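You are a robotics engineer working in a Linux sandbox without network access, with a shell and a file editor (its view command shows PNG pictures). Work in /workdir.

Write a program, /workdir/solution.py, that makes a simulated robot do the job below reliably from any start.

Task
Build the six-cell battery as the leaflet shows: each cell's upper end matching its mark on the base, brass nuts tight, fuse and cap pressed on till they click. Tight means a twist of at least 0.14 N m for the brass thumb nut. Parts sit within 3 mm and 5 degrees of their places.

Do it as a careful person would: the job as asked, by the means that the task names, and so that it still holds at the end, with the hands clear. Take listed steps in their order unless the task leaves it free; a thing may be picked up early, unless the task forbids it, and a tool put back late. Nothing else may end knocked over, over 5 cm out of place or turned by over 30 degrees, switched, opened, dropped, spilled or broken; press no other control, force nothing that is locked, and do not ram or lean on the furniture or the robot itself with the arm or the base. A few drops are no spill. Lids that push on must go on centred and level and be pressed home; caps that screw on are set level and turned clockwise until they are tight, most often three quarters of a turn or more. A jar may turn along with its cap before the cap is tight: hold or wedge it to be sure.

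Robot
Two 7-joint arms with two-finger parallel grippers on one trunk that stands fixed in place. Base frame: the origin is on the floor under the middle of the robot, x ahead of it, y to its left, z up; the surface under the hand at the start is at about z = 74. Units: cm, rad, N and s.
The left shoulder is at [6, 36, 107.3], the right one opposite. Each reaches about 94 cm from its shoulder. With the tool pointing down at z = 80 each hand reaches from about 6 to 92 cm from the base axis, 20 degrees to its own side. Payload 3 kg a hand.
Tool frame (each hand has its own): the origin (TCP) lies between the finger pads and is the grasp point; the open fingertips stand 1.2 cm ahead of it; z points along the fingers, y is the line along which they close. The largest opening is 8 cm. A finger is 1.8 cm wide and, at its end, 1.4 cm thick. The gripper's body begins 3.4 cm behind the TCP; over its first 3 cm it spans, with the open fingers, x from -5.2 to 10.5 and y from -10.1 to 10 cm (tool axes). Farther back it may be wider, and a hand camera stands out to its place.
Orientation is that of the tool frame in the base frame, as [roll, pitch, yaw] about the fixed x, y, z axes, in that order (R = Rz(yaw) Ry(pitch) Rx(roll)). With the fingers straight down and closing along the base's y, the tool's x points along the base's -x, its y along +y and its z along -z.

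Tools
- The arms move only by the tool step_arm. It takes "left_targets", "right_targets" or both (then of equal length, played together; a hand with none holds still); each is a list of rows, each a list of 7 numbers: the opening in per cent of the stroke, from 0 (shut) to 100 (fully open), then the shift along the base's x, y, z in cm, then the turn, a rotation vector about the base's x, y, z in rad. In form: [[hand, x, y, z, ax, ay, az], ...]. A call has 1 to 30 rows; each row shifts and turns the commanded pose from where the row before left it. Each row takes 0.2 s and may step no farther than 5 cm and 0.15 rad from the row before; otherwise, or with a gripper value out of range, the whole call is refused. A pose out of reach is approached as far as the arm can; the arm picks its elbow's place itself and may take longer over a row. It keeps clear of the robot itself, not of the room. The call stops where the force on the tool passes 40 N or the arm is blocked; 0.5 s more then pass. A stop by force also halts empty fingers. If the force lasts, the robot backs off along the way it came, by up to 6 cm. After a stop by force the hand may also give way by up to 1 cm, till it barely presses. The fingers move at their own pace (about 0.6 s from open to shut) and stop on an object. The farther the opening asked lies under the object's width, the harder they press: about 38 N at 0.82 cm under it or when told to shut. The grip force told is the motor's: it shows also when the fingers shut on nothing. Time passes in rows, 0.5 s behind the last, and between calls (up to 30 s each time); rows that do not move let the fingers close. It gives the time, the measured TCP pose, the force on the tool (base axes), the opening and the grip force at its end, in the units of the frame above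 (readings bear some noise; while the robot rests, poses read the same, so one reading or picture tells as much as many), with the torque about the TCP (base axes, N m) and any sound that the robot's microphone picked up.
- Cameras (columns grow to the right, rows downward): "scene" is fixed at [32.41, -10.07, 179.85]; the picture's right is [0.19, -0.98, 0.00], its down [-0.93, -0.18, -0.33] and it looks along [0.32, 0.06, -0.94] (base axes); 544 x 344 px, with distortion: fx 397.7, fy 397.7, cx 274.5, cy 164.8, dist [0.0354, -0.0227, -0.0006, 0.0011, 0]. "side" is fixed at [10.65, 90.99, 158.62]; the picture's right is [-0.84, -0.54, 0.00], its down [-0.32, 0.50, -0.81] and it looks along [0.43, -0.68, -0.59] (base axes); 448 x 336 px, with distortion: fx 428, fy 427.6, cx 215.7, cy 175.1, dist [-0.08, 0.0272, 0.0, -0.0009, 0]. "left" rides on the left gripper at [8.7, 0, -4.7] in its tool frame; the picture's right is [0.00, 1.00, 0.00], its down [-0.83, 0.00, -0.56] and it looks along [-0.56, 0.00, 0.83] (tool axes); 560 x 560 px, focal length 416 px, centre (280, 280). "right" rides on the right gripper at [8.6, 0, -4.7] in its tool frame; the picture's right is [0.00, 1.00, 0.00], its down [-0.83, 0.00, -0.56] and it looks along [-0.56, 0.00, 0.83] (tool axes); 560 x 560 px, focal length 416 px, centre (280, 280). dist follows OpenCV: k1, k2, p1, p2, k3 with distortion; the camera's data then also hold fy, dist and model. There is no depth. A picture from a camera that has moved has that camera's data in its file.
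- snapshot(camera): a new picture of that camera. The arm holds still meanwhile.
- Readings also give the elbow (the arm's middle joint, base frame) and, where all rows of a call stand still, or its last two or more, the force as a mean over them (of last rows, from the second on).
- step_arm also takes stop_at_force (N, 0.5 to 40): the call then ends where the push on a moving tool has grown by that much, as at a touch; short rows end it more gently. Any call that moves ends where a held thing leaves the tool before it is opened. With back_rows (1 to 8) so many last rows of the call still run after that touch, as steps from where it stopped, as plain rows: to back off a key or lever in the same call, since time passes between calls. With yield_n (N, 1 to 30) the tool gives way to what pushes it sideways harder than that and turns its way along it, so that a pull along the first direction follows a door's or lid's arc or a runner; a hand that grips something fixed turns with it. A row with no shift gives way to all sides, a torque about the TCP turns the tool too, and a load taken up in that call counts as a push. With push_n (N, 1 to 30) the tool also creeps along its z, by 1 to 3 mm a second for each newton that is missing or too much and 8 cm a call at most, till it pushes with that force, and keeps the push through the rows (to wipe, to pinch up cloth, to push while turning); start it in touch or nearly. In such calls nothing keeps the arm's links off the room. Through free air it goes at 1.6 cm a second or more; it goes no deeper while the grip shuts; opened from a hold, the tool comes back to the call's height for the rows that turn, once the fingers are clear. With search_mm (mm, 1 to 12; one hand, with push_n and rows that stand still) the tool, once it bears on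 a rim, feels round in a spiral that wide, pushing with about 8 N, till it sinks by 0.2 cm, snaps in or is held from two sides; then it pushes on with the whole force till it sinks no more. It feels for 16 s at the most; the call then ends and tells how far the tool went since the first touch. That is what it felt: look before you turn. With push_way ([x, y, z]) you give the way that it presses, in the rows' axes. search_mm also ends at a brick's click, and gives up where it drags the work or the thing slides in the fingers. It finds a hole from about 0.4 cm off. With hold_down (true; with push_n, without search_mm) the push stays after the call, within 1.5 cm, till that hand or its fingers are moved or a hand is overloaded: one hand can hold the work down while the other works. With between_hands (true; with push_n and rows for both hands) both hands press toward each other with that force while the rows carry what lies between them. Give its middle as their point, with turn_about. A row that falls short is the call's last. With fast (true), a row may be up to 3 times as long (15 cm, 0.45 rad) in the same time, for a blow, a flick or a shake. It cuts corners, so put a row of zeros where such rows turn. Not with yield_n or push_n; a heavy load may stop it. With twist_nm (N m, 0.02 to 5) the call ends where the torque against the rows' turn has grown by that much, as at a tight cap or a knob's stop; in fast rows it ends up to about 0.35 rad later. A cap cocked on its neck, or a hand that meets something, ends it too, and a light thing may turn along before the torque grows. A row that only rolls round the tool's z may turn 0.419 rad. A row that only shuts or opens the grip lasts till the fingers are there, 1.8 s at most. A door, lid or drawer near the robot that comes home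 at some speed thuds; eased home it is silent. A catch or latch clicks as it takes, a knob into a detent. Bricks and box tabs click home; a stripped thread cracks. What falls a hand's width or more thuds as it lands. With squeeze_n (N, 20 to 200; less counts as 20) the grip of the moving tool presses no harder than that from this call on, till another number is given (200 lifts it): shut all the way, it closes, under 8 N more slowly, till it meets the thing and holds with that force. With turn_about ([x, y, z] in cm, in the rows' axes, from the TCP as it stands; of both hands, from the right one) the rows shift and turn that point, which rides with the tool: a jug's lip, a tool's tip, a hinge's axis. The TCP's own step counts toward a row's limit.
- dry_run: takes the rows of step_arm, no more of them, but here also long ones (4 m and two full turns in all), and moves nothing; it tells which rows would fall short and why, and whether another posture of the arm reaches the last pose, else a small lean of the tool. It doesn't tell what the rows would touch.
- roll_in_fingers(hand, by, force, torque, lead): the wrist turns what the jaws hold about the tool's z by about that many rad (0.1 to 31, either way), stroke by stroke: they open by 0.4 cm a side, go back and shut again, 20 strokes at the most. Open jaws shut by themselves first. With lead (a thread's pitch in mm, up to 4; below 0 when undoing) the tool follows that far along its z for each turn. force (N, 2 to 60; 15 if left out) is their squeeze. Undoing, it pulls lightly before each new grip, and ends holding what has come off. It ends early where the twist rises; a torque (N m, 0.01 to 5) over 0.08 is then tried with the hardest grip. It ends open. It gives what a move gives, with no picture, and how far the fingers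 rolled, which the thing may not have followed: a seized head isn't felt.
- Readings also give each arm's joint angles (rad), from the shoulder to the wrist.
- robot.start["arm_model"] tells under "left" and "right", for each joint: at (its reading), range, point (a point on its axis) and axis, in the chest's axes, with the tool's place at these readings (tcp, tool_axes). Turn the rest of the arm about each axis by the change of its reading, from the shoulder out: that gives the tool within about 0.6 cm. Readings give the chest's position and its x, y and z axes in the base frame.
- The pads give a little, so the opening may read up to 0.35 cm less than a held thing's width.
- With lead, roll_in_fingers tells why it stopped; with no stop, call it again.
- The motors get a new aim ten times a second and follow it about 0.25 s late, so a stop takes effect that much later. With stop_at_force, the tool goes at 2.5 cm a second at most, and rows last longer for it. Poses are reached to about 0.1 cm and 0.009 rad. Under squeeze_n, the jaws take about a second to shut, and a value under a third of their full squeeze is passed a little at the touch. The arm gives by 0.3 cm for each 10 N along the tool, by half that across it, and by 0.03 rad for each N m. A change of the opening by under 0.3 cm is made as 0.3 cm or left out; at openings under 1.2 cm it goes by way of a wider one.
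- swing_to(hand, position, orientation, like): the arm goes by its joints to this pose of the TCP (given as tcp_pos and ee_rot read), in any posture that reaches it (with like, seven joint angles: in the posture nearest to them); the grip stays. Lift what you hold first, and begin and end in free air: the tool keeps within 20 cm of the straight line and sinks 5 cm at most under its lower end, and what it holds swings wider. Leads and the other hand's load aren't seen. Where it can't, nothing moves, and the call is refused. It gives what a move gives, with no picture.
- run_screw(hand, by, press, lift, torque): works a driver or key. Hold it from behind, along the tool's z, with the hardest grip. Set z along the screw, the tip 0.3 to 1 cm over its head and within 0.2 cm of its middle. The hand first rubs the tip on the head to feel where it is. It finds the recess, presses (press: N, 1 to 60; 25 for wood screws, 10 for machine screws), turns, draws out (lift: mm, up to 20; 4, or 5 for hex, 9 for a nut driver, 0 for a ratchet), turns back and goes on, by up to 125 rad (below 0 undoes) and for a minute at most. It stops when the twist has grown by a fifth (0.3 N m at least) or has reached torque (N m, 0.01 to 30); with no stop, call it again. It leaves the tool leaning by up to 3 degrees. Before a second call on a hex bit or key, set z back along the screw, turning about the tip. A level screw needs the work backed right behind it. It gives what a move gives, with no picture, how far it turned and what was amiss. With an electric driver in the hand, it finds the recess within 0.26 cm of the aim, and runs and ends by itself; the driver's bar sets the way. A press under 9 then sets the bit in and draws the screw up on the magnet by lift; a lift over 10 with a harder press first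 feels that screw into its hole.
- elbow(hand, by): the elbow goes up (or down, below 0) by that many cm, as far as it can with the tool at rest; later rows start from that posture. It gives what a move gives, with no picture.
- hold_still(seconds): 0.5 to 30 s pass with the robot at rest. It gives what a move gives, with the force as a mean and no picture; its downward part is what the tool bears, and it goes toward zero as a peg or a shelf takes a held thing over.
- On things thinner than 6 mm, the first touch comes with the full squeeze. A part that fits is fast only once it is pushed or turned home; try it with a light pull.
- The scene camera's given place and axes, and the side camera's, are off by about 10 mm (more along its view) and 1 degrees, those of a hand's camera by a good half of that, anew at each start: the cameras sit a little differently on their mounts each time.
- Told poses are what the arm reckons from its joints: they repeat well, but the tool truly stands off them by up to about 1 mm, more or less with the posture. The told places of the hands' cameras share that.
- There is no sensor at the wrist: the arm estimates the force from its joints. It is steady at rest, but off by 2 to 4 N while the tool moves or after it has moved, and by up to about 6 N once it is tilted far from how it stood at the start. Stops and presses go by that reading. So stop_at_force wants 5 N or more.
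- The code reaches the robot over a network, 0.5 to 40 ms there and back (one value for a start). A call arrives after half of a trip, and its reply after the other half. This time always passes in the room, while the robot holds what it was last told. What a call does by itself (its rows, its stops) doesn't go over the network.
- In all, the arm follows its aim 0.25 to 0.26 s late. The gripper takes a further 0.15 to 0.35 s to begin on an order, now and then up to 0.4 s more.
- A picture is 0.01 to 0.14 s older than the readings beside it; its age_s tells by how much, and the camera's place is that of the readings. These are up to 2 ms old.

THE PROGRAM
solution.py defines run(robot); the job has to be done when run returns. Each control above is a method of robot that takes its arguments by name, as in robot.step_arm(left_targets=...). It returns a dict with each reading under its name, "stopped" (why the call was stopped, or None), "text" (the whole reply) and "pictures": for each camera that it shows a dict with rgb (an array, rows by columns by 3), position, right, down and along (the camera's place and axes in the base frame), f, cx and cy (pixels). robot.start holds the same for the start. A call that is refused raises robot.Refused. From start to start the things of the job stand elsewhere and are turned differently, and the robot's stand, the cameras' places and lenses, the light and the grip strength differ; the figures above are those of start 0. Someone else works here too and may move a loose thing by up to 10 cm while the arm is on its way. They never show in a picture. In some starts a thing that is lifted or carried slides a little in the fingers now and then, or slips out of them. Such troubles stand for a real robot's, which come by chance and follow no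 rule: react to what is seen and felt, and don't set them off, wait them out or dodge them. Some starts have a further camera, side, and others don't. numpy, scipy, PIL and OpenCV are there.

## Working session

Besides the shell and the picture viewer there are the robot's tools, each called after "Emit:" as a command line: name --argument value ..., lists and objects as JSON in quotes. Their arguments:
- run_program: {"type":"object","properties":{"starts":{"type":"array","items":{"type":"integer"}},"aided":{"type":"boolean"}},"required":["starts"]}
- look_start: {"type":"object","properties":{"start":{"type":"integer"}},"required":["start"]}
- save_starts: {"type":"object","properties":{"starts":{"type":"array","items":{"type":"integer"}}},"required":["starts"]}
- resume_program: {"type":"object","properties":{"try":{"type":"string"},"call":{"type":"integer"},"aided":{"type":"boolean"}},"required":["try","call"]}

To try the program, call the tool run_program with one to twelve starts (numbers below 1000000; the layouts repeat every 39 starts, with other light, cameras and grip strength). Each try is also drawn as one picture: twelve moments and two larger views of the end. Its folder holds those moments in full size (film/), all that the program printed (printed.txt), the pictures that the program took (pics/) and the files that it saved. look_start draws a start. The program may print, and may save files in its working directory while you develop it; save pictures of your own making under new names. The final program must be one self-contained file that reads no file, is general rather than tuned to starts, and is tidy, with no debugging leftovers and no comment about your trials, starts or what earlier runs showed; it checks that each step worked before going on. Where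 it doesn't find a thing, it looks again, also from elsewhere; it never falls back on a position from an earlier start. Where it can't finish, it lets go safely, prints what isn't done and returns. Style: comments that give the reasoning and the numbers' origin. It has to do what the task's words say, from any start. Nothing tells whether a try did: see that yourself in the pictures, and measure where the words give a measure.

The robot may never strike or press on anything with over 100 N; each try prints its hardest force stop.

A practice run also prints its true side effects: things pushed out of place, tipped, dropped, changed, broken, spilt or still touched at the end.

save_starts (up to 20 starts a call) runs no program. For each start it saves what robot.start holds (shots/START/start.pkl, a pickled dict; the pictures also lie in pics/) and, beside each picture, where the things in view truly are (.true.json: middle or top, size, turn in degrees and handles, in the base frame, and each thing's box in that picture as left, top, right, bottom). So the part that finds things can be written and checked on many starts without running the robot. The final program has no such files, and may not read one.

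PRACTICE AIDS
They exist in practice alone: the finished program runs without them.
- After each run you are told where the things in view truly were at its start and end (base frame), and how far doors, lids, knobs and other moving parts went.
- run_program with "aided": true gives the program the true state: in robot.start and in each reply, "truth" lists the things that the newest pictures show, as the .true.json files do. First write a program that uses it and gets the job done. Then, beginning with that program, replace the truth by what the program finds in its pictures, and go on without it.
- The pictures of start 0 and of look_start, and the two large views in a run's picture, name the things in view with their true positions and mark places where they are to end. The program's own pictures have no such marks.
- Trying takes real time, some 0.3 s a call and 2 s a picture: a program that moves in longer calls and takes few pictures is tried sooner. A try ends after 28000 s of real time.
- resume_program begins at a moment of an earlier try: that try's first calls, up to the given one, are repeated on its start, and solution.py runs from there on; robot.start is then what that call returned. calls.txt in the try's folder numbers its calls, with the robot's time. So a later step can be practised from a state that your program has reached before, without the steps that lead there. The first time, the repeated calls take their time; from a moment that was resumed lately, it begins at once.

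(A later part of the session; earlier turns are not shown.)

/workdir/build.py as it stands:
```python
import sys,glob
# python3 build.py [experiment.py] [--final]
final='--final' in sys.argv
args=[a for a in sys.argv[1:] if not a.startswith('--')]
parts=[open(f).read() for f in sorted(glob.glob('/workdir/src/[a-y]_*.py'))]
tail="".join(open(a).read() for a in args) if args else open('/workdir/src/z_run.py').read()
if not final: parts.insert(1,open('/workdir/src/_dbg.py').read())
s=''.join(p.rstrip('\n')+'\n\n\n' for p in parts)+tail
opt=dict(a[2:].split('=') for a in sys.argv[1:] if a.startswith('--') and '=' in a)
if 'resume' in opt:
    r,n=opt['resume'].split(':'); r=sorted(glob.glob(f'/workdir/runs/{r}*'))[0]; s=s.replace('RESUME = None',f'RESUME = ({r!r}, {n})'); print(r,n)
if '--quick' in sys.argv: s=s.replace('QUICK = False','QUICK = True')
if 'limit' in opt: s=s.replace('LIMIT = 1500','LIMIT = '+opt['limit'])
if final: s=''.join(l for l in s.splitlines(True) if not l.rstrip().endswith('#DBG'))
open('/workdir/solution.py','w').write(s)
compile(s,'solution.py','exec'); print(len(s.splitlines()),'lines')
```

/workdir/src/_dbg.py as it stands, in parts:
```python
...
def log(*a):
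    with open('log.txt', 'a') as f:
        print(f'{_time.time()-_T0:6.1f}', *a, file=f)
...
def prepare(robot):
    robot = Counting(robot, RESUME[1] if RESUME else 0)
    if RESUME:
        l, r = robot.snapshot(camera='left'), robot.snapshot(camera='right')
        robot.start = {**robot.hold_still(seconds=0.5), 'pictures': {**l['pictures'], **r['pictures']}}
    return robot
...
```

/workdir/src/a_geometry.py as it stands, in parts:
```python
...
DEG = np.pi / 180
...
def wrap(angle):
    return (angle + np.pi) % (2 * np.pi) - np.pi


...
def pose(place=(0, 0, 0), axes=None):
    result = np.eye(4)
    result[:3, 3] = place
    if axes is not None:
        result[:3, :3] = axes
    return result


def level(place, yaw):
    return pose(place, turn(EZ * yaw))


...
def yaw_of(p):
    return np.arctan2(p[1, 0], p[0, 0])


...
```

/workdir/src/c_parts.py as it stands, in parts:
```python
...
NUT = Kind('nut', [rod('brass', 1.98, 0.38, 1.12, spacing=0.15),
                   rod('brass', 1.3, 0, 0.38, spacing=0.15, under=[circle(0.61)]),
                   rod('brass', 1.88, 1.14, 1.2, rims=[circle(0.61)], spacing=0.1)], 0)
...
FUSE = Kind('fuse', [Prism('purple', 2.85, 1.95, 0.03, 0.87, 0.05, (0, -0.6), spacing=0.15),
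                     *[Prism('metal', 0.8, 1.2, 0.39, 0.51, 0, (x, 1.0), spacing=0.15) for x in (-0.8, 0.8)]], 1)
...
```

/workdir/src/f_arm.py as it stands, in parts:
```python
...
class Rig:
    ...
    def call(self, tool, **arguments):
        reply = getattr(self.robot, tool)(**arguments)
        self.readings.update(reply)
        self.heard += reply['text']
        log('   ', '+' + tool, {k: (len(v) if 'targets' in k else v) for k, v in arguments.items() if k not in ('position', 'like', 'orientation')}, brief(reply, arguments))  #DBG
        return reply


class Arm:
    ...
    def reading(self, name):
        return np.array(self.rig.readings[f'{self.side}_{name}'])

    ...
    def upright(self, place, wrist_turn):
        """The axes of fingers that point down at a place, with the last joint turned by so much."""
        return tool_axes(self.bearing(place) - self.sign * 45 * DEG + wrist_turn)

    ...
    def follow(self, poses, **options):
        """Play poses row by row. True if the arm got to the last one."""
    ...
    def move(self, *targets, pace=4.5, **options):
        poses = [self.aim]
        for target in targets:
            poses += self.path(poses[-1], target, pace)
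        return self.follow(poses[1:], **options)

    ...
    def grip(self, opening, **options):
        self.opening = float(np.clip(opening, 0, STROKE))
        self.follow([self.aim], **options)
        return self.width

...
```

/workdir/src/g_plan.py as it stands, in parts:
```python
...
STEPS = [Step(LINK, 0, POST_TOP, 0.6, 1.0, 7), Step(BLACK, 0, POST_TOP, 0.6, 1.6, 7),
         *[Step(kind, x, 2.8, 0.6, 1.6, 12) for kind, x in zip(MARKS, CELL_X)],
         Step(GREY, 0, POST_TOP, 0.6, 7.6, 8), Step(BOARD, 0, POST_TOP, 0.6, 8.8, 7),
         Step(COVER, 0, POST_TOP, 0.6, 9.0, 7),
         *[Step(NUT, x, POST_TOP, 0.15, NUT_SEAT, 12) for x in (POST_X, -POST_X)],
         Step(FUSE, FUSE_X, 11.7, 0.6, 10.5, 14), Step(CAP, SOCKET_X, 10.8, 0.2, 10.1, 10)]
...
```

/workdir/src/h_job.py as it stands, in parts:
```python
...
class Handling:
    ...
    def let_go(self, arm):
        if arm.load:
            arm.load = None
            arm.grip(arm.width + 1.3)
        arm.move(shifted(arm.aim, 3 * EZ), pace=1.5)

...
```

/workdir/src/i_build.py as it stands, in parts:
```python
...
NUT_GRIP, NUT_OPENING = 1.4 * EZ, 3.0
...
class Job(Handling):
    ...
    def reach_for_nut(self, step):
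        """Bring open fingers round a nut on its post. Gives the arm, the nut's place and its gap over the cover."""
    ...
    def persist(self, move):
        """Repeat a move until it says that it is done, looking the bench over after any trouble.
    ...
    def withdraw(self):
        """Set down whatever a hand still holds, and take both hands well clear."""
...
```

```bash
cd /workdir && cat src/z_run.py src/i_build.py
```

```text
def run(robot):
    robot = prepare(robot)  #DBG
    job = Job(robot)
    restore(job)  #DBG
    try:
        job.build()
        print('The battery is built.')
    except (Failure, robot.Refused) as failure:
        left = [step.kind.name for step in STEPS[job.done:]] + ['tightening the nuts'] * (not job.tight)
        print(f'Stopped because {failure}. Not done: {", ".join(left)}.')
    job.withdraw()
    truth(job, 'all')  #DBG
# ---------------------------------------------------------------------------
# Building the battery
# ---------------------------------------------------------------------------

# The posts' thread moves a nut by this much for each turn; a stroke uses most of the wrist's range.
PITCH, NUT_STROKE = 0.08, 300 * DEG
# The TCP over a nut's underside, so that the fingertips keep 2 mm off the cover, and the opening round it.
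NUT_GRIP, NUT_OPENING = 1.4 * EZ, 3.0
# The task asks for 0.14 N m; half as much again allows for the robot's estimate of it.
TIGHT = 0.22
# Where a part is aimed when it didn't go in: off by most of the 1 mm that the chamfers catch, and
# first across the line of closing, which is the way that the camera looks and measures worst.
# Each row is for one hold: a part that is set down and taken afresh is known best.
AIMS = [[(0, 0), (0.09, 0), (-0.09, 0)], [(0, 0), (0, 0.09), (0, -0.09)], [(0, 0), (0.18, 0), (-0.18, 0)]]


class Job(Handling):
    def __init__(self, robot):
        super().__init__(robot)
        # Whether the bench has to be looked over, and whether this step's part has been let go in its place.
        self.stale, self.released = True, False
        self.tight, self.misses = False, 0

    def locate(self, views, hidden_by=(), firm=False):
        """Measure the battery. Once the cover is on, it is the top that matters, not the base.

        firm takes its height and level as known, which leaves less doubt about its place."""
        battery = self.bench.battery
        covered = any(step.kind is COVER for step in STEPS[:self.done])
        shape = [prism for prism in battery.kind.shape if prism.high > 8.9 or not covered]
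        hidden_by = [*hidden_by, *self.bench.hiding(battery)]
        guess = level((*battery.pose[:2, 3], TABLE), yaw_of(battery.pose))
        spread = np.array([1, 1, 0.002, 1e-4, 1e-4, 0.1] if firm else [1, 1, 0.5, 0.015, 0.015, 0.1])
        where, score = guess, 0.0
        for reaches in ((0.6, 0.3, 0.15, 0.07, 0.05), (1.8, 1.2, 0.6, 0.3, 0.15, 0.07, 0.05)):
            found = confirm(battery.kind, views, guess, spread * reaches[0], reaches, hidden_by,
                            guess @ pose((0, 0, 9 * covered)), shape)
            where, score = max((where, score), found, key=lambda fit: fit[1])
            if score > 2 * PRESENT:
                break
        log('LOCATE', len(views), round(score, 2), round(score, 2), where[:3, 3], difference(battery.pose, where))  #DBG
        if score < PRESENT:
            raise Trouble('the battery is no longer where it was')
        battery.pose = where

    def height_of(self, step, where):
        """How high the higher foot of a part stands over the base's underside."""
        return apply(inverse(self.bench.battery.pose), step.feet(where))[:, 2].max()

    def put_on(self, arm, step):
        """Put the part in the hand in its place. False if that can't be done as it is held."""
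        battery = self.bench.battery
        for aim in AIMS[self.misses % len(AIMS)]:
            # A small part that was not taken squarely from a flat top is measured poorly,
            # so it is only tried like that when taking it afresh has not helped.
            if step.kind in SMALL and not arm.load.square and self.misses < 3:
                break
            put = self.bench.best_put(arm, step)
            log('PUT', arm.side, step.kind.name, aim, put)  #DBG
            if not put:
                return False
            spin, release = put

            def tool_at(z):
                tool = step.place(battery.pose, z, spin) @ inverse(arm.held)
                return shifted(tool, aim[0] * np.cross(tool[:3, 1], EZ) + aim[1] * tool[:3, 1])

            over = max(step.mouth, POST_TOP) + 1.0
            views = self.views_from(arm, tool_at(over) @ pose((0, 0, -2.5)), 6)
            self.locate(views, firm=step.kind in SMALL)
            self.go(arm, tool_at(over))
            self.measure_load(arm)
            arm.move(tool_at(over))
            if not arm.move(tool_at(step.mouth + 0.45), pace=1, stop_at_force=8):
                continue
            # Part and battery are now in one picture, so the camera's errors are the same for both.
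            self.locate([*views, self.measure_load(arm)], firm=step.kind in SMALL)
            arm.settle(tool_at(step.mouth + 0.45), step.feet(arm.held))
            log('AT', apply(inverse(battery.pose), step.feet(arm.pose @ arm.held)).ravel())  #DBG
            # The arm gives by 0.03 cm for each newton, so it is aimed that much past the seat.
            last = release if release > step.seat else step.seat - 0.03 * step.force - 0.1
            first = step.mouth - 2 * step.bite if step.kind.long else last
            self.rig.heard = ''
            arm.move(shifted(arm.aim, (first - step.mouth - 0.45) * EZ), pace=0.2, stop_at_force=step.force)
            # A strip that has missed a post swings in the fingers with hardly any force, so look.
            self.measure_load(arm)
            height = self.height_of(step, arm.pose @ arm.held)
            log('IN', round(height, 2), self.rig.clicked)  #DBG
            if height < step.mouth - step.bite or self.rig.clicked:
                if step.kind.long:
                    now = self.height_of(step, arm.aim @ arm.held)
                    arm.move(shifted(arm.aim, (last - now) * EZ), pace=0.5, stop_at_force=step.force)
                    log('DOWN TO', round(self.height_of(step, arm.pose @ arm.held), 2))  #DBG
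                self.released = True
                if step.kind is NUT:
                    # Of the 0.5 cm down to the cover, half is enough to have it safely on the thread.
                    arm.load = None
                    self.run_down(arm, self.stroke(arm, (arm.pose @ arm.held)[:3, 3], NUT_STROKE)[0], 0.2)
                self.let_go(arm)
                return True
            arm.move(shifted(arm.aim, 1.5 * EZ), pace=0.5)
        self.misses += 1
        return False

    def over_battery(self, step, z, yaws=(0, 1, 2, 3), x=None):
        """The handiest arm and upright tool pose at a height over a step's place, clear of the posts.

        yaws are the quarter turns against the battery that the tool may stand at."""
        battery, relief = self.bench.battery.pose, self.bench.relief()
        options = []
        for arm, k in itertools.product(self.arms, yaws):
            place = apply(battery, (step.x if x is None else x, 0, z))
            tool = pose(place, tool_axes(yaw_of(battery) + k * np.pi / 2))
            if arm.might_reach(tool) and headroom(relief.wide, apply(tool, HAND)) > 0.1:
                turn_to = abs(arm.wrist_turn(tool) - arm.wrist_turn(arm.aim))
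                options.append((strain(arm, tool) + 0.1 * turn_to + arm.parked, arm, tool))
        if not options:
            raise Trouble(f'no hand can get over the {step.kind.name}')
        return min(options, key=lambda option: option[0])[1:]

    def seen_on(self, step, proof=0.6):
        """The pose in which this step's part is seen on the battery, or None. proof scales the score asked for."""
        battery, kind = self.bench.battery, step.kind
        arm, tool = self.over_battery(step, max(step.seat, 5) + 9.5, yaws=(1, 3) if kind in (FUSE, CAP) else (0, 2))
        arm.opening = STROKE
        views = self.views_from(arm, tool, 6)
        self.locate(views, Part(kind, step.place(battery.pose, step.seat)).solids(), kind in (FUSE, CAP))
        hidden_by = [prism.solid(battery.pose, -0.06) for prism in battery.kind.shape]
        best = None, 0.0
        for z in np.arange(step.seat, step.mouth + 0.1, 0.4):
            guess = step.place(battery.pose, z)
            where, share = fit(kind.shape, views, guess, [0.1, 0.1, 0.3, 0.02, 0.05, 0.02 if kind.alike else 0.001],
                               (0.25, 0.12, 0.06), hidden_by, guess @ inverse(step.upright))
            # The battery is full of edges, so here the paint counts in full.
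            best = max(best, (where, share * painted_share(kind, views, where, hidden_by)), key=lambda fit: fit[1])
            if best[1] > 1.9 * kind.floor:
                break
        log('SEEN', kind.name, round(best[1], 2), best[0] is not None and apply(inverse(battery.pose), step.feet(best[0])).ravel())  #DBG
        return best[0] if best[1] > proof * kind.floor else None

    def press(self, step, where, force):
        """Push a part home with the shut fingertips, a strip at its higher end."""
        feet = apply(inverse(self.bench.battery.pose), step.feet(where))
        x = 4 * np.sign(feet[feet[:, 2].argmax(), 0]) if step.kind.long else step.x
        x = FUSE_X if step.kind is BOARD and x > 0 else x
        top = max(prism.high for prism in step.shape if np.abs(prism.points[:, 0] - x).min() < 1.1)
        arm, tool = self.over_battery(step, top + TIP, yaws=(1, 3) if step.kind in (FUSE, CAP) else (0, 2), x=x)
        above = shifted(tool, (feet[:, 2].max() - step.seat + 0.8) * EZ)
        arm.opening = 0
        self.go(arm, above)
        arm.move(above, stop_at_force=8)
        arm.move(shifted(tool, -(0.03 * force + 0.1) * EZ), pace=0.2, stop_at_force=force)
        log('PRESSED', force, round(arm.pose[2, 3] - tool[2, 3], 2), self.rig.clicked)  #DBG
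        arm.move(above)

    def check(self, step):
        """Whether this step's part is in its place, after pressing it home if need be."""
        for force in (20, 28, 34, None):
            where = self.seen_on(step)
            if where is None:
                return False
            over = self.height_of(step, where) - step.seat
            over -= QUICK * (step.kind is NUT)  #DBG
            # A nut is tightened later, and the next strip pushes the link strip down. A catch takes
            # hold up to 2.5 mm over its seat, and the height is measured to a millimetre or so.
            caught = step.kind in (FUSE, CAP) and self.rig.clicked
            seated = over < {NUT: 0.42, LINK: 2.0}.get(step.kind, 0.36 if caught else 0.22)
            if seated and (caught or step.kind not in (FUSE, CAP) or force is None):
                return True
            if force and step.kind is NUT:
                self.screw_down(step, 0.25)
            elif force:
                self.press(step, where, force)
        raise Failure(f'the {step.kind.name} stays {over:.1f} cm over its seat')

    def see_nut(self, arm, guess):
        """The nut between the open fingers: the middle of its underside."""
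        view = arm.look()
        where, score = confirm(NUT, [view], pose(guess), [0.2, 0.2, 0.1, 0.003, 0.003, 0.001], (0.25, 0.12, 0.05, 0.03))
        log('NUT', round(score, 2), apply(inverse(self.bench.battery.pose), where[:3, 3]))  #DBG
        if score < 0.7 * PRESENT:
            raise Trouble('the nut is not where it was')
        # One view tells the height poorly, but the nut can't be under its seat.
        return np.maximum(where[:3, 3], (-np.inf, -np.inf, self.bench.battery.pose[2, 3] + NUT_SEAT))

    def grip_nut(self, arm, nut, angle, squeeze):
        """Shut the fingers on the nut, with the wrist turned back for a stroke of that angle."""
        arm.move(pose(nut + NUT_GRIP, arm.aim[:3, :3]))
        arm.move(pose(nut + NUT_GRIP, arm.upright(nut, angle / 2)))
        arm.grip(0, squeeze_n=squeeze)

    def stroke(self, arm, nut, angle, pace=0.41, twist=0.3):
        """Turn the nut in the fingers clockwise and open them.

        Gives where the nut is then, and whether the twist stopped the stroke."""
        # 4 N from above make the thread catch. A row that only rolls the tool may turn 0.419 rad.
        arm.move(shifted(arm.aim, -0.12 * EZ))
        count = int(angle / pace) + 1
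        before = arm.pose  #DBG
        free = arm.follow([arm.aim @ level((0, 0, 0), angle * (k + 1) / count) for k in range(count)], twist_nm=twist)
        log('STROKE', round(angle, 2), free, round(wrap(yaw_of(before) - yaw_of(arm.pose)), 2), arm.reading('gripper_force'))  #DBG
        arm.grip(NUT_OPENING)
        return self.see_nut(arm, nut - PITCH * angle / (2 * np.pi) * EZ), not free

    def run_down(self, arm, nut, depth):
        """Screw the nut between the open fingers so much further down its post.

        The lightest grip slips on a seated nut before the battery turns along."""
        count = int(depth / PITCH * 2 * np.pi / NUT_STROKE + 0.9)
        for _ in range(count):
            if QUICK: break  #DBG
            angle = min(depth / PITCH * 2 * np.pi / count, NUT_STROKE)
            self.grip_nut(arm, nut, angle, 20)
            nut, _ = self.stroke(arm, nut, angle)
        return nut

    def reach_for_nut(self, step):
        """Bring open fingers round a nut on its post. Gives the arm, the nut's place and its gap over the cover."""
        where = self.seen_on(step)
        if where is None:
            raise Trouble('a nut was not seen on its post')
        arm, _ = self.over_battery(step, step.seat + 1.4)
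        tool = pose(where[:3, 3] + NUT_GRIP, arm.upright(where[:3, 3], 0))
        arm.opening = NUT_OPENING
        self.go(arm, tool)
        arm.move(tool, pace=1, stop_at_force=8)
        return arm, self.see_nut(arm, where[:3, 3]), self.height_of(step, where) - step.seat

    def screw_down(self, step, gap):
        """Screw a nut down till about that gap is left under it."""
        arm, nut, now = self.reach_for_nut(step)
        self.run_down(arm, nut, now - gap)
        self.let_go(arm)

    def tighten(self, step):
        """Seat a nut, then turn it with the hardest grip till the twist has stopped the wrist twice.

        The strokes are short, as the battery may turn along from some 0.25 N m on. A weak grip
        slips at about that twist, so a nut that stays seated through all rounds is tight as well."""
        arm, nut, gap = self.reach_for_nut(step)
        nut, stops = self.run_down(arm, nut, gap + PITCH / 4), 0
        for _ in range(6):
            self.grip_nut(arm, nut, 0, 200)
            nut, stopped = self.stroke(arm, nut, 0.7, 0.14, TIGHT)
            truth(self, 'nut')  #DBG
            stops += stopped
            if stops == 2:
                break
            if not stopped:
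                nut = self.run_down(arm, nut, 0.8 * PITCH)
        self.let_go(arm)
        where = self.seen_on(step)
        if where is None or self.height_of(step, where) > step.seat + 0.12:
            raise Trouble('a nut did not come down on the cover')

    def tighten_nuts(self):
        """The stack rests on the cells, 2 cm inside the posts, so one nut alone would lever its far
        end up. Hence neither is tightened before the other is nearly down, and the first one again."""
        first, second = [step for step in STEPS if step.kind is NUT]
        if QUICK: self.tight = True; return True  #DBG
        self.screw_down(second, PITCH / 2)
        for step in (first, second, first):
            self.tighten(step)
        self.tight = True
        return True

    def fetch(self, step, parts):
        """One move toward having one of the parts in a hand."""
        pick = self.bench.next_pick(step, parts)
        # After three grasps in a row have failed, the part must lie against something that the maps don't show.
        cost = pick[0] if pick and self.bench.setbacks < 3 else np.inf
        if cost > 4 * self.bench.DETOUR:
            drag = next(filter(None, map(self.bench.best_drag, parts)), None)
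            log('DRAG', pick and pick[0], drag and (drag[0], drag[1].side, drag[2][:3, 3], drag[2][:3, 2], drag[3]))  #DBG
            if drag and drag[0] + 3 * self.bench.DETOUR < cost:
                self.stale, self.bench.setbacks = True, 0
                return self.drag(*drag[1:])
        if not pick:
            raise Trouble(f'there is no way to take the {parts[0].kind.name}')
        _, arm, grasp = pick
        log('PICK', round(pick[0], 2), arm.side, grasp.part.kind.name)  #DBG
        if grasp.part.inspected:
            self.take(arm, grasp)
        else:
            self.inspect(arm, grasp)

    def set_aside(self, arm, step):
        """Set the part in the hand down. A strip that was not taken from its top changes hands first."""
        way = arm.load.kind.long and arm.held[2, 2] > -0.3 and meeting(arm)
        if way:
            self.hand_over(arm, *way)
            arm = self.holder()
        spot = self.bench.staging_spot(arm, step)
        if not spot:
            raise Trouble(f'there is no room to set the {arm.load.kind.name} down')
        log('STAGE', round(spot[0], 2))  #DBG
        self.set_down(arm, spot[1])

    def holder(self):
        return next((arm for arm in self.arms if arm.load), None)

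    def place_base(self):
        """One move toward having the base where both hands can work on it. True when it is."""
        if RESUME: return True  #DBG
        site = self.bench.better_site()
        if site and not site[1].part.inspected:
            self.inspect(*site[:2])
            return False
        if site:
            arm, grasp, tool = site
            self.take(arm, grasp)
            try:
                self.set_down(arm, tool)
            finally:
                self.stale = True
        return True

    def clear_site(self):
        """One move toward having no part so near the base that the battery would hem it in."""
        if RESUME: return True  #DBG
        if self.holder():
            self.set_aside(self.holder(), None)
            return False
        parts = [part for part in self.bench.hemmed_in() if self.bench.any_pick(part, self.bench.relief(part))]
        if parts:
            self.fetch(None, parts)
        return not parts

    def advance(self):
        """One move toward the next step's part being in its place. True when it is."""
        step, arm = STEPS[self.done], self.holder()
        if self.released:
            if not self.check(step):
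                self.released = False
                raise Trouble(f'the {step.kind.name} did not stay in its place')
            self.done, self.released, self.misses, self.rig.heard = self.done + 1, False, 0, ''
            self.bench.battery.kind = BUILT[self.done]
            truth(self, step.kind.name)  #DBG
            return True
        if not arm:
            parts = [part for part in self.bench.loose if part.kind is step.kind]
            if not parts:
                raise Trouble(f'the {step.kind.name} was not found')
            # A toppled one comes first, before the battery grows and hems it in.
            self.fetch(step, [part for part in parts if toppled(part.pose)] or parts)
        elif arm.load.kind is not step.kind or not self.put_on(arm, step):
            self.set_aside(arm, step)
        return False

    def look_over(self):
        """Survey the bench. The next part may have slipped out of the fingers right into its place."""
        step, bench = STEPS[self.done], self.bench
        self.survey([step] * self.released)
        place = apply(step.place(bench.battery.pose, step.seat), step.kind.middle)
        there = [part for part in bench.loose if part.kind is step.kind and distance(part.middle, place) < 1]
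        if (there or self.missing(step.kind)) and not (self.released or self.holder()):
            self.released = self.seen_on(step, 1.5) is not None
            bench.loose = [part for part in bench.loose if not (self.released and part in there)]
        self.stale = False

    def persist(self, move):
        """Repeat a move until it says that it is done, looking the bench over after any trouble.

        Twenty troubles are five surveys from each of the places; more would show nothing new."""
        troubles = []
        for _ in range(100):
            checkpoint(self)  #DBG
            try:
                if self.stale:
                    self.look_over()
                for arm in self.arms:
                    arm.straighten()
                if move():
                    return
            # A ValueError is a measurement that had nothing to go on, such as a fit with no view of its part.
            except (Trouble, ValueError, self.rig.robot.Refused) as trouble:
                log('TROUBLE', trouble, __import__('traceback').format_exc() * isinstance(trouble, ValueError))  #DBG
                truth(self, 'all')  #DBG
                self.stale = True
                troubles.append(str(trouble))
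                if len(troubles) == 20:
                    break
                print(f'Looking again, as {trouble}.')
        raise Failure(troubles[-1] if troubles else 'the moves led nowhere')

    def build(self):
        self.persist(self.place_base)
        self.persist(self.clear_site)
        for step in STEPS[self.done:]:
            if step.kind is FUSE and not self.tight:
                self.persist(self.tighten_nuts)
            self.persist(self.advance)

    def withdraw(self):
        """Set down whatever a hand still holds, and take both hands well clear."""
        for attempt in range(6):
            arm = self.holder()
            try:
                if arm and attempt < 3:
                    self.set_aside(arm, None)
                elif arm:
                    # With no better spot, the part goes back to where it was taken from.
                    self.set_down(arm, arm.load.pose @ inverse(arm.held))
                else:
                    for arm in sorted(self.arms, key=lambda arm: arm.parked):
                        arm.park()
                    return
            except (Trouble, ValueError, self.rig.robot.Refused) as trouble:
                print(f'While withdrawing: {trouble}.')
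```

```bash
cd /workdir && cat src/_dbg.py; ls runs | tail -40; ls runs/048_start200 runs/048_start200/film; cat tmp/chk.py tmp/fv.py
```

```text
import pickle as _pickle, time as _time, re as _re
np.set_printoptions(precision=3, suppress=True, linewidth=200)
_T0 = _time.time()
_KEPT = []
def log(*a):
    with open('log.txt', 'a') as f:
        print(f'{_time.time()-_T0:6.1f}', *a, file=f)
def brief(r, a=None):
    sides = [s for s in ('left', 'right') if a is None or s + '_targets' in a or a.get('hand') == s]
    t = r.get('text', '')
    extra = [l for l in t.split('\n') if not _re.match(r'(left|right)[_ ]|time_s|chest', l)]
    return f"t={r.get('time_s')} " + ' '.join(f"{s[0].upper()}{r.get(s+'_tcp_pos')} F{r.get(s+'_ft_force')} w{r.get(s+'_width')} J{np.round(r.get(s+'_joint angles'),1).tolist()}" for s in sides) + ' | ' + ' / '.join(extra)[:700]
def keep(arm, picture):
    _KEPT.append(dict(side=arm.side, pic={k: v for k, v in picture.items() if k != 'rgb'}, tool=arm.pose, width=arm.width, mount=arm.camera.mount.copy(), seat=arm.camera.seat, white=arm.camera.white))
    _pickle.dump(_KEPT, open('kept.pkl', 'wb'))
    log('    picture', len(_KEPT) - 1, arm.side)
QUICK = False
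def report(job):
    b = job.bench
    log('FOUND', ' '.join(f"{p.kind.name[:5]}{np.round(p.middle,1)}t{tilt_of(p.pose)/DEG:.0f}s{getattr(p,'score',0):.2f}" for p in (b.battery, *b.loose)))
    _pickle.dump(dict(parts=[(p.kind.name, p.pose) for p in (b.battery, *b.loose)], room=b.room.__dict__,
                      cameras={a.side: (a.camera.mount, a.camera.white) for a in job.arms}), open(f'bench{job.surveys}.pkl', 'wb'))
def truth(job, word):
    r = job.rig.robot.snapshot(camera='scene')
    if 'truth' in r:
        log('TRUTH', ' '.join(f"{t['name'].replace('battery ','').replace('lithium ','').replace('brass thumb ','')}{t['centre']}y{t.get('yaw',0):.0f}t{t.get('tilt')}" for t in r['truth'] if any(w in t['name'] for w in (('battery base', 'link', 'cell', 'contact', 'battery cover', 'brass', 'fuse', 'socket cap') if word == 'all' else (word.split()[-1], 'battery base')))))
class Counting:
    def __init__(self, robot, first=0):
        self._robot, self.calls, self.Refused, self.start = robot, first, robot.Refused, robot.start
        globals()["_T0"] = _time.time()
    def __getattr__(self, name):
        def call(**k):
            self.calls += 1
            if _time.time() - _T0 > LIMIT and not getattr(Counting, 'over', 0):
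                Counting.over = 1
                raise Failure('out of real time')
            r = getattr(self._robot, name)(**k)
            if name == 'dry_run' and 'every row' not in r['text']: log('    DRY', r['text'][:200].replace('\n', ' '))
            return r
        return call
LIMIT = 1500
def _pack(p):
    return p and (BUILT.index(p.kind) if p.kind in BUILT else p.kind.name, {k: v for k, v in p.__dict__.items() if k != 'kind'})
def _unpack(t):
    if not t: return None
    p = Part(BUILT[t[0]] if isinstance(t[0], int) else [k for k in KIT if k.name == t[0]][0], None)
    p.__dict__.update(t[1])
    return p
def checkpoint(job):
    b, n = job.bench, job.rig.robot.calls
    if b.room is None: return
    log('STATE', n, job.done)
    _pickle.dump(dict(job={k: v for k, v in job.__dict__.items() if k not in ('rig', 'arms', 'bench')}, heard=job.rig.heard[-2000:],
        battery=_pack(b.battery), loose=[_pack(p) for p in b.loose], blocked=b.blocked, decoys=[_pack(p) for p in b.decoys], room=f'bench{job.surveys}.pkl',
        arms=[dict(opening=a.opening, camera=a.camera.__dict__, load=_pack(a.load), held=a.held, bias=a.bias, equations=a.equations, aim=a.aim) for a in job.arms]), open(f'state{n}.pkl', 'wb'))
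def prepare(robot):
    robot = Counting(robot, RESUME[1] if RESUME else 0)
    if RESUME:
        l, r = robot.snapshot(camera='left'), robot.snapshot(camera='right')
        robot.start = {**robot.hold_still(seconds=0.5), 'pictures': {**l['pictures'], **r['pictures']}}
    return robot
def restore(job):
    if not RESUME: return
    folder, n = RESUME
    s = _pickle.load(open(f'{folder}/state{n}.pkl', 'rb')); b = job.bench
    job.__dict__.update(s['job']); job.rig.heard = s['heard']
    b.battery, b.loose, b.blocked = _unpack(s['battery']), [_unpack(t) for t in s['loose']], s['blocked']
    b.decoys = [_unpack(t) for t in s.get("decoys", [])]
    b.room = Room.__new__(Room); b.room.__dict__ = _pickle.load(open(f"{folder}/{s['room']}", 'rb'))['room']
    b.room.__dict__.setdefault('pairs', 0)
    for a, t in zip(job.arms, s['arms']):
        a.opening, a.load, a.held = t["opening"], _unpack(t["load"]), t["held"]
        a.bias, a.equations = t.get('bias', a.bias), t.get('equations', a.equations)
        a.aim = a.pose if t["aim"] is None or distance(t["aim"][:3, 3], a.pose[:3, 3]) > 0.3 else t["aim"]; a.camera.__dict__.update(t['camera'])
        if a.load and a.load.kind in BUILT: a.load = b.battery
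    report(job)
    return job
RESUME = None
046_start142
046_start144
046_start148
047_start122
047_start127
047_start144
047_start146
047_start149
047_start150
047_start151
047_start153
047_start156
047_start157
047_start158
047_start159
048_start200
048_start201
048_start202
048_start203
048_start204
048_start205
048_start206
048_start207
048_start208
048_start209
048_start210
048_start211
049_start201
049_start212
049_start213
049_start214
049_start215
049_start216
049_start217
049_start218
049_start219
049_start220
049_start221
049_start222
050_start144
runs/048_start200:
calls.txt
film
film.png
pics
printed.txt
solution.py

runs/048_start200/film:
00_0s.png
01_34s.png
02_78s.png
03_169s.png
04_265s.png
05_366s.png
06_504s.png
07_693s.png
08_904s.png
09_1114s.png
10_1308s.png
11_1494s.png
# checks the last TRUTH line of aided runs
import glob,re,sys,numpy as np
for d in sorted(glob.glob('/workdir/runs/'+sys.argv[1]+'*')):
    l=[l for l in open(d+'/log.txt') if ' TRUTH' in l][-1]
    T=[(n.strip(),np.array(eval(p)),int(y),t) for n,p,y,t in re.findall(r'([a-z][a-z ]*)\[([^\]]*)\]y(-?\d+)t(\w+)',l)]
    b=[t for t in T if t[0]=='base'][0]; a=np.radians(b[2]); R=np.array([[np.cos(a),np.sin(a),0],[-np.sin(a),np.cos(a),0],[0,0,1]])
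    rel=lambda t:R@(t[1]-b[1]*(1,1,0))
    cells=''.join('+' if int(t[3])<5 else '-' if int(t[3])>175 else '?' for t in sorted([t for t in T if t[0]=='cell'],key=lambda t:rel(t)[0]))
    want={'link strip':(0,75.3),'black cell holder':(0,76.2),'grey cell holder':(0,82.2),'contact board':(0,83.8),'cover':(0,83.5),'purple fuse':(3.2,84.9),'red socket cap':(-4,84.9)}
    worst=max((np.linalg.norm(rel(t)-(want[t[0]][0],0,want[t[0]][1])),t[0]) for t in T if t[0] in want)
    print(d.split('start')[-1],cells,len(T),'worst',round(worst[0],2),worst[1],'nuts',[t[1][2].item() for t in T if t[0]=='nut'],'tilts',{t[3] for t in T if t[0]!='cell'},'yaw',[(t[2]-b[2]+180)%360-180 for t in T if t[0] in('contact board','cover')])
# close (z<100) pictures of a final-build run between two picture numbers -> pics/a.png
import sys,glob,json,cv2,numpy as np
run=sorted(glob.glob('/workdir/runs/'+sys.argv[1]+'*'))[0]; a,b=int(sys.argv[2]),int(sys.argv[3]); zmax=float(sys.argv[4]) if len(sys.argv)>4 else 100
fs=sorted(glob.glob(run+'/pics/*.png'),key=lambda f:int(f.split('/')[-1].split('_')[0]))
out=[]
for f in fs:
    n=int(f.split('/')[-1].split('_')[0]); j=json.load(open(f[:-3]+'json'))
    if a<=n<=b and j['position'][2]<zmax:
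        im=cv2.resize(cv2.imread(f),(280,280),interpolation=cv2.INTER_AREA); cv2.putText(im,f"{n} {np.round(j['position']).astype(int).tolist()}",(3,14),0,0.45,(0,255,255),1); out.append(im)
print(len(out), 'last', n)
out=out[:20]; out+=[out[0]*0]*(-len(out)%5)
cv2.imwrite('/workdir/pics/a.png',np.vstack([np.hstack(out[k:k+5]) for k in range(0,len(out),5)]))
```

```bash
cd /workdir && grep -n "STEPS = " -A14 src/c_parts.py; cat > exp/torque.py <<'EOF'
def run(robot):
    robot = prepare(robot)
    job = Job(robot)
    job.persist(job.place_base)
    job.persist(job.clear_site)
    for step in STEPS:
        if step.kind is FUSE: break
        job.persist(job.advance)
    job.persist(job.tighten_nuts)
    def yaws():
        r = robot.snapshot(camera='scene')['truth']
        return [round(t.get('yaw', 0), 1) for t in r if 'battery base' in t['name'] or 'brass' in t['name']]
    for step in [s for s in STEPS if s.kind is NUT][::-1]:
        arm, nut, gap = job.reach_for_nut(step)
        def tz():
            job.rig.call('hold_still', seconds=0.5)
            return arm.reading('wrist_torque')[2]
        # the same strokes with open fingers give the reading's own drift
        arm.move(pose(nut + NUT_GRIP, arm.aim[:3, :3]))
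        arm.move(pose(nut + NUT_GRIP, arm.upright(nut, 0.2)))
        for k in range(6):
            arm.follow([arm.aim @ level((0, 0, 0), 0.02)])
            log('TQ free', round(tz(), 2))
        arm.grip(0, squeeze_n=200)
        t0, y0 = tz(), yaw_of(arm.pose)
        log('TQ', step.x, 'start', t0, yaws(), arm.reading('gripper_force'))
        for k in range(12):
            arm.follow([arm.aim @ level((0, 0, 0), 0.02)])
            log('TQ', round(tz() - t0, 2), round(wrap(y0 - yaw_of(arm.pose)) / DEG, 1), yaws())
        arm.grip(NUT_OPENING)
        log('TQ released', round(tz() - t0, 2), yaws())
        job.let_go(arm)
    job.withdraw()
EOF
python3 build.py exp/torque.py --limit=9000
```

```text
2557 lines
```

```bash
cd /workdir && cat runs/048_start200/printed.txt | head; ls runs/048_start200/pics | wc -l; python3 -c "
import cv2; print(cv2.imread('runs/048_start200/film.png').shape, cv2.imread('runs/048_start200/film/06_504s.png').shape)"; sed -n 1,141p src/c_parts.py
```

```text
Looking again, as the battery is no longer where it was.
Looking again, as the fuse is no longer where it was.
The battery is built.
748
(1000, 1280, 3) (400, 640, 3)
# ---------------------------------------------------------------------------
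# The kit, as measured in close-up pictures. In each part's frame z is up from its
# underside, and x runs along the battery.
# ---------------------------------------------------------------------------

# The table top's height, as the task tells it.
TABLE = 74.0


class Kind:
    """A kind of part: its prisms, the main body first.

    alike: how many turns about its z look the same (0 if it is round).
    sign: the prism that gives it away from above.
    floor: the least score that counts as a find; a clear view scores twice that."""

    def __init__(self, name, shape, alike, sign=0, floor=0.36):
        self.name, self.shape, self.alike, self.sign, self.floor = name, shape, alike, sign, floor
        self.faces = [prism.faces(0.25) for prism in shape]
        self.surface = np.vstack(self.faces)[:, :3]
        self.middle = np.r_[shape[0].corners.mean(0), (shape[0].low + shape[0].high) / 2]
        self.corners = self.surface[ConvexHull(self.surface).vertices]
        self.long = np.ptp(self.surface[:, 0]) > 10

    def lie(self, where):
        """The part's pose in the frame of the side that it rests on: its own frame if it is upright.

        Otherwise a strip still runs along x; any other part's top points along x, or down."""
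        up = where[2, :3]
        if not toppled(where):
            return np.eye(4)
        if self.long:
            return self.resting(turn(np.round(np.arctan2(up[1], up[2]) / np.pi * 2) * np.pi / 2 * EX))
        side = unit(up * (1, 1, 0))
        if self.alike:
            side = np.sign(side) * np.eye(3)[np.abs(side).argmax()]
        return self.resting(turn(np.pi * EX) if up[2] < -0.7 else np.array([EZ, np.cross(side, EZ), side]))

    def resting(self, axes):
        """The pose with these axes that stands on the origin, with its middle over it."""
        return pose(-np.r_[axes[:2] @ self.middle, (self.corners @ axes[2]).min()], axes)

    def rest_frame(self, where):
        return where @ inverse(self.lie(where))

    def flat(self, where, height=None):
        """The nearest pose that rests flat on a side: at a height, or with the middle where it is."""
        lie = self.lie(where)
        frame = level(apply(where, self.middle), yaw_of(self.rest_frame(where))) @ pose(-apply(lie, self.middle))
        return (frame if height is None else at_height(frame, height)) @ lie

    def over_table(self, where):
        return shifted(where, max(TABLE - apply(where, self.corners)[:, 2].min(), 0) * EZ)

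    def lies(self):
        """The ways to rest: upright, on a side, upside down. The fuse and the black holder have two like faces."""
        if self is BOARD:
            # On its side, it leans on its fuse block.
            return [self.resting(turn(roll * DEG * EX)) for roll in (0, 115, -115, 180)]
        turns = [0 * EX, *[np.pi / 2 * EY] * (not self.long), *[np.pi / 2 * EX] * bool(self.alike),
                 *[np.pi * EX] * (self not in (FUSE, BLACK))]
        return [self.lie(pose(axes=turn(rotvec))) for rotvec in turns]

    def turned(self, where, rotvec):
        """The pose turned about the part's middle, in the axes of its rest frame."""
        return where @ pose(self.middle, turn(rotvec @ self.lie(where)[:3, :3])) @ pose(-self.middle)


def toppled(where):
    return where[2, 2] < 0.7


POST_X, POST_TOP, NUT_SEAT = 8.2, 10.8, 10.0
CELL_X = np.arange(6) * 2.4 - 6
MARK_Y = -2.0
SOCKET_X, FUSE_X = -4.0, 3.2
POST_HOLES = [circle(0.56, (x, 0)) for x in (-POST_X, POST_X)]
POCKETS = [circle(2.17, (x, 0)) for x in CELL_X]
PADS = [outline(3.8, 1.2, 0.45, (x, 0)) for x in (-4.8, 0, 4.8)]
WINDOWS = [outline(1.72, 0.95, 0, (SOCKET_X, 0)), outline(3.76, 1.52, 0, (FUSE_X, 0))]
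POSTS = [rod('metal', 0.5, 1.0, POST_TOP - 0.1, (x, 0)) for x in (-POST_X, POST_X)]


def cell(name, bottom, top):
    return Kind(name, [rod('green', 2.1, 1.1, 5.9), rod(bottom, 2.1, 0.08, 1.1), rod(top, 2.1, 5.9, 6.9),
                       rod(top, 1.9, 6.95, 7.0, rims=[circle(0.96)])], 0, sign=2, floor=0.24)


BASE = Kind('base', [Prism('orange', 19.2, 5.2, 0.2, 1.0, 0.6,
                           rims=[outline(1.8, 0.9, 0, (x, MARK_Y)) for x in CELL_X]), *POSTS], 1)
LINK = Kind('link strip', [Prism('blue', 18, 2.8, 0, 0.6, 0.3, rims=POST_HOLES + PADS, under=POST_HOLES)], 2)
BLACK = Kind('black holder', [Prism('black', 18, 2.8, 0, 1.2, 0.3, rims=POST_HOLES + POCKETS,
                                    under=POST_HOLES + POCKETS)], 2)
GREY = Kind('grey holder', [Prism('grey', 18, 2.8, 0, 1.2, 0.3, under=POST_HOLES + POCKETS,
                                  rims=POST_HOLES + [circle(1.58, (x, 0)) for x in CELL_X])], 2)
BOARD = Kind('contact board', [
    Prism('green', 18, 2.8, 0, 0.2, 0.3, under=POST_HOLES,
          rims=POST_HOLES + [outline(0.84, 1.4, 0, (x, 0)) for x in (-6.4, 6.4)]),
    Prism('brass', 1.6, 0.84, 0.2, 2.0, 0.05, (SOCKET_X, 0), spacing=0.15),
    Prism('black', 3.6, 1.4, 0.2, 1.7, 0.1, (FUSE_X, 0))], 1, floor=0.3)
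COVER = Kind('cover', [Prism('orange', 18.4, 3.2, 0, 1.0, 0.5, rims=POST_HOLES + WINDOWS,
                             under=POST_HOLES + WINDOWS)], 1)
# All that tells these two from their plain undersides: the link strip's pads, the cover's line of print.
TOP_MARKS = {LINK: PADS, COVER: [outline(3.4, 0.3, 0, (-0.9, 0), spacing=0.08)]}
# Cells are named for the end that is up: red is plus, black is minus.
PLUS, MINUS = cell('plus cell', 'black', 'red'), cell('minus cell', 'red', 'black')
NUT = Kind('nut', [rod('brass', 1.98, 0.38, 1.12, spacing=0.15),
                   rod('brass', 1.3, 0, 0.38, spacing=0.15, under=[circle(0.61)]),
                   rod('brass', 1.88, 1.14, 1.2, rims=[circle(0.61)], spacing=0.1)], 0)
CAP = Kind('cap', [Prism('red', 2.15, 1.35, 0.03, 1.56, 0.17, spacing=0.12, under=[outline(1.7, 0.92, spacing=0.12)])],
           2, floor=0.42)
# The fuse is described lying flat, with its blades along +y; FUSE_UP stands it on its body's foot.
FUSE = Kind('fuse', [Prism('purple', 2.85, 1.95, 0.03, 0.87, 0.05, (0, -0.6), spacing=0.15),
                     *[Prism('metal', 0.8, 1.2, 0.39, 0.51, 0, (x, 1.0), spacing=0.15) for x in (-0.8, 0.8)]], 1)
FUSE_UP = pose(axes=turn(-np.pi / 2 * EX)) @ pose((0, -0.4, -0.45))
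CELLS, SMALL = (PLUS, MINUS), (NUT, CAP, FUSE)
# Tall parts come first: knowing them tells which views of the others are hidden.
KIT = (*CELLS, LINK, BLACK, GREY, BOARD, COVER, *SMALL)


class Part:
    def __init__(self, kind, where):
        self.kind, self.pose = kind, where
        # Whether it has been measured from close by, and found to lie flat.
        self.inspected, self.square = False, False

    @property
    def middle(self):
        return apply(self.pose, self.kind.middle)

    @property
    def points(self):
        return apply(self.pose, self.kind.surface)

    def solids(self, margin=0.1):
        shape = [rod(None, 2.1, 0, 7)] if self.kind in CELLS else self.kind.shape
        return [prism.solid(self.pose, margin) for prism in shape]

    def gap(self, points):
        """The least distance from this part's surface to any of the points."""
        return np.min(cKDTree(self.points).query(points)[0])
```

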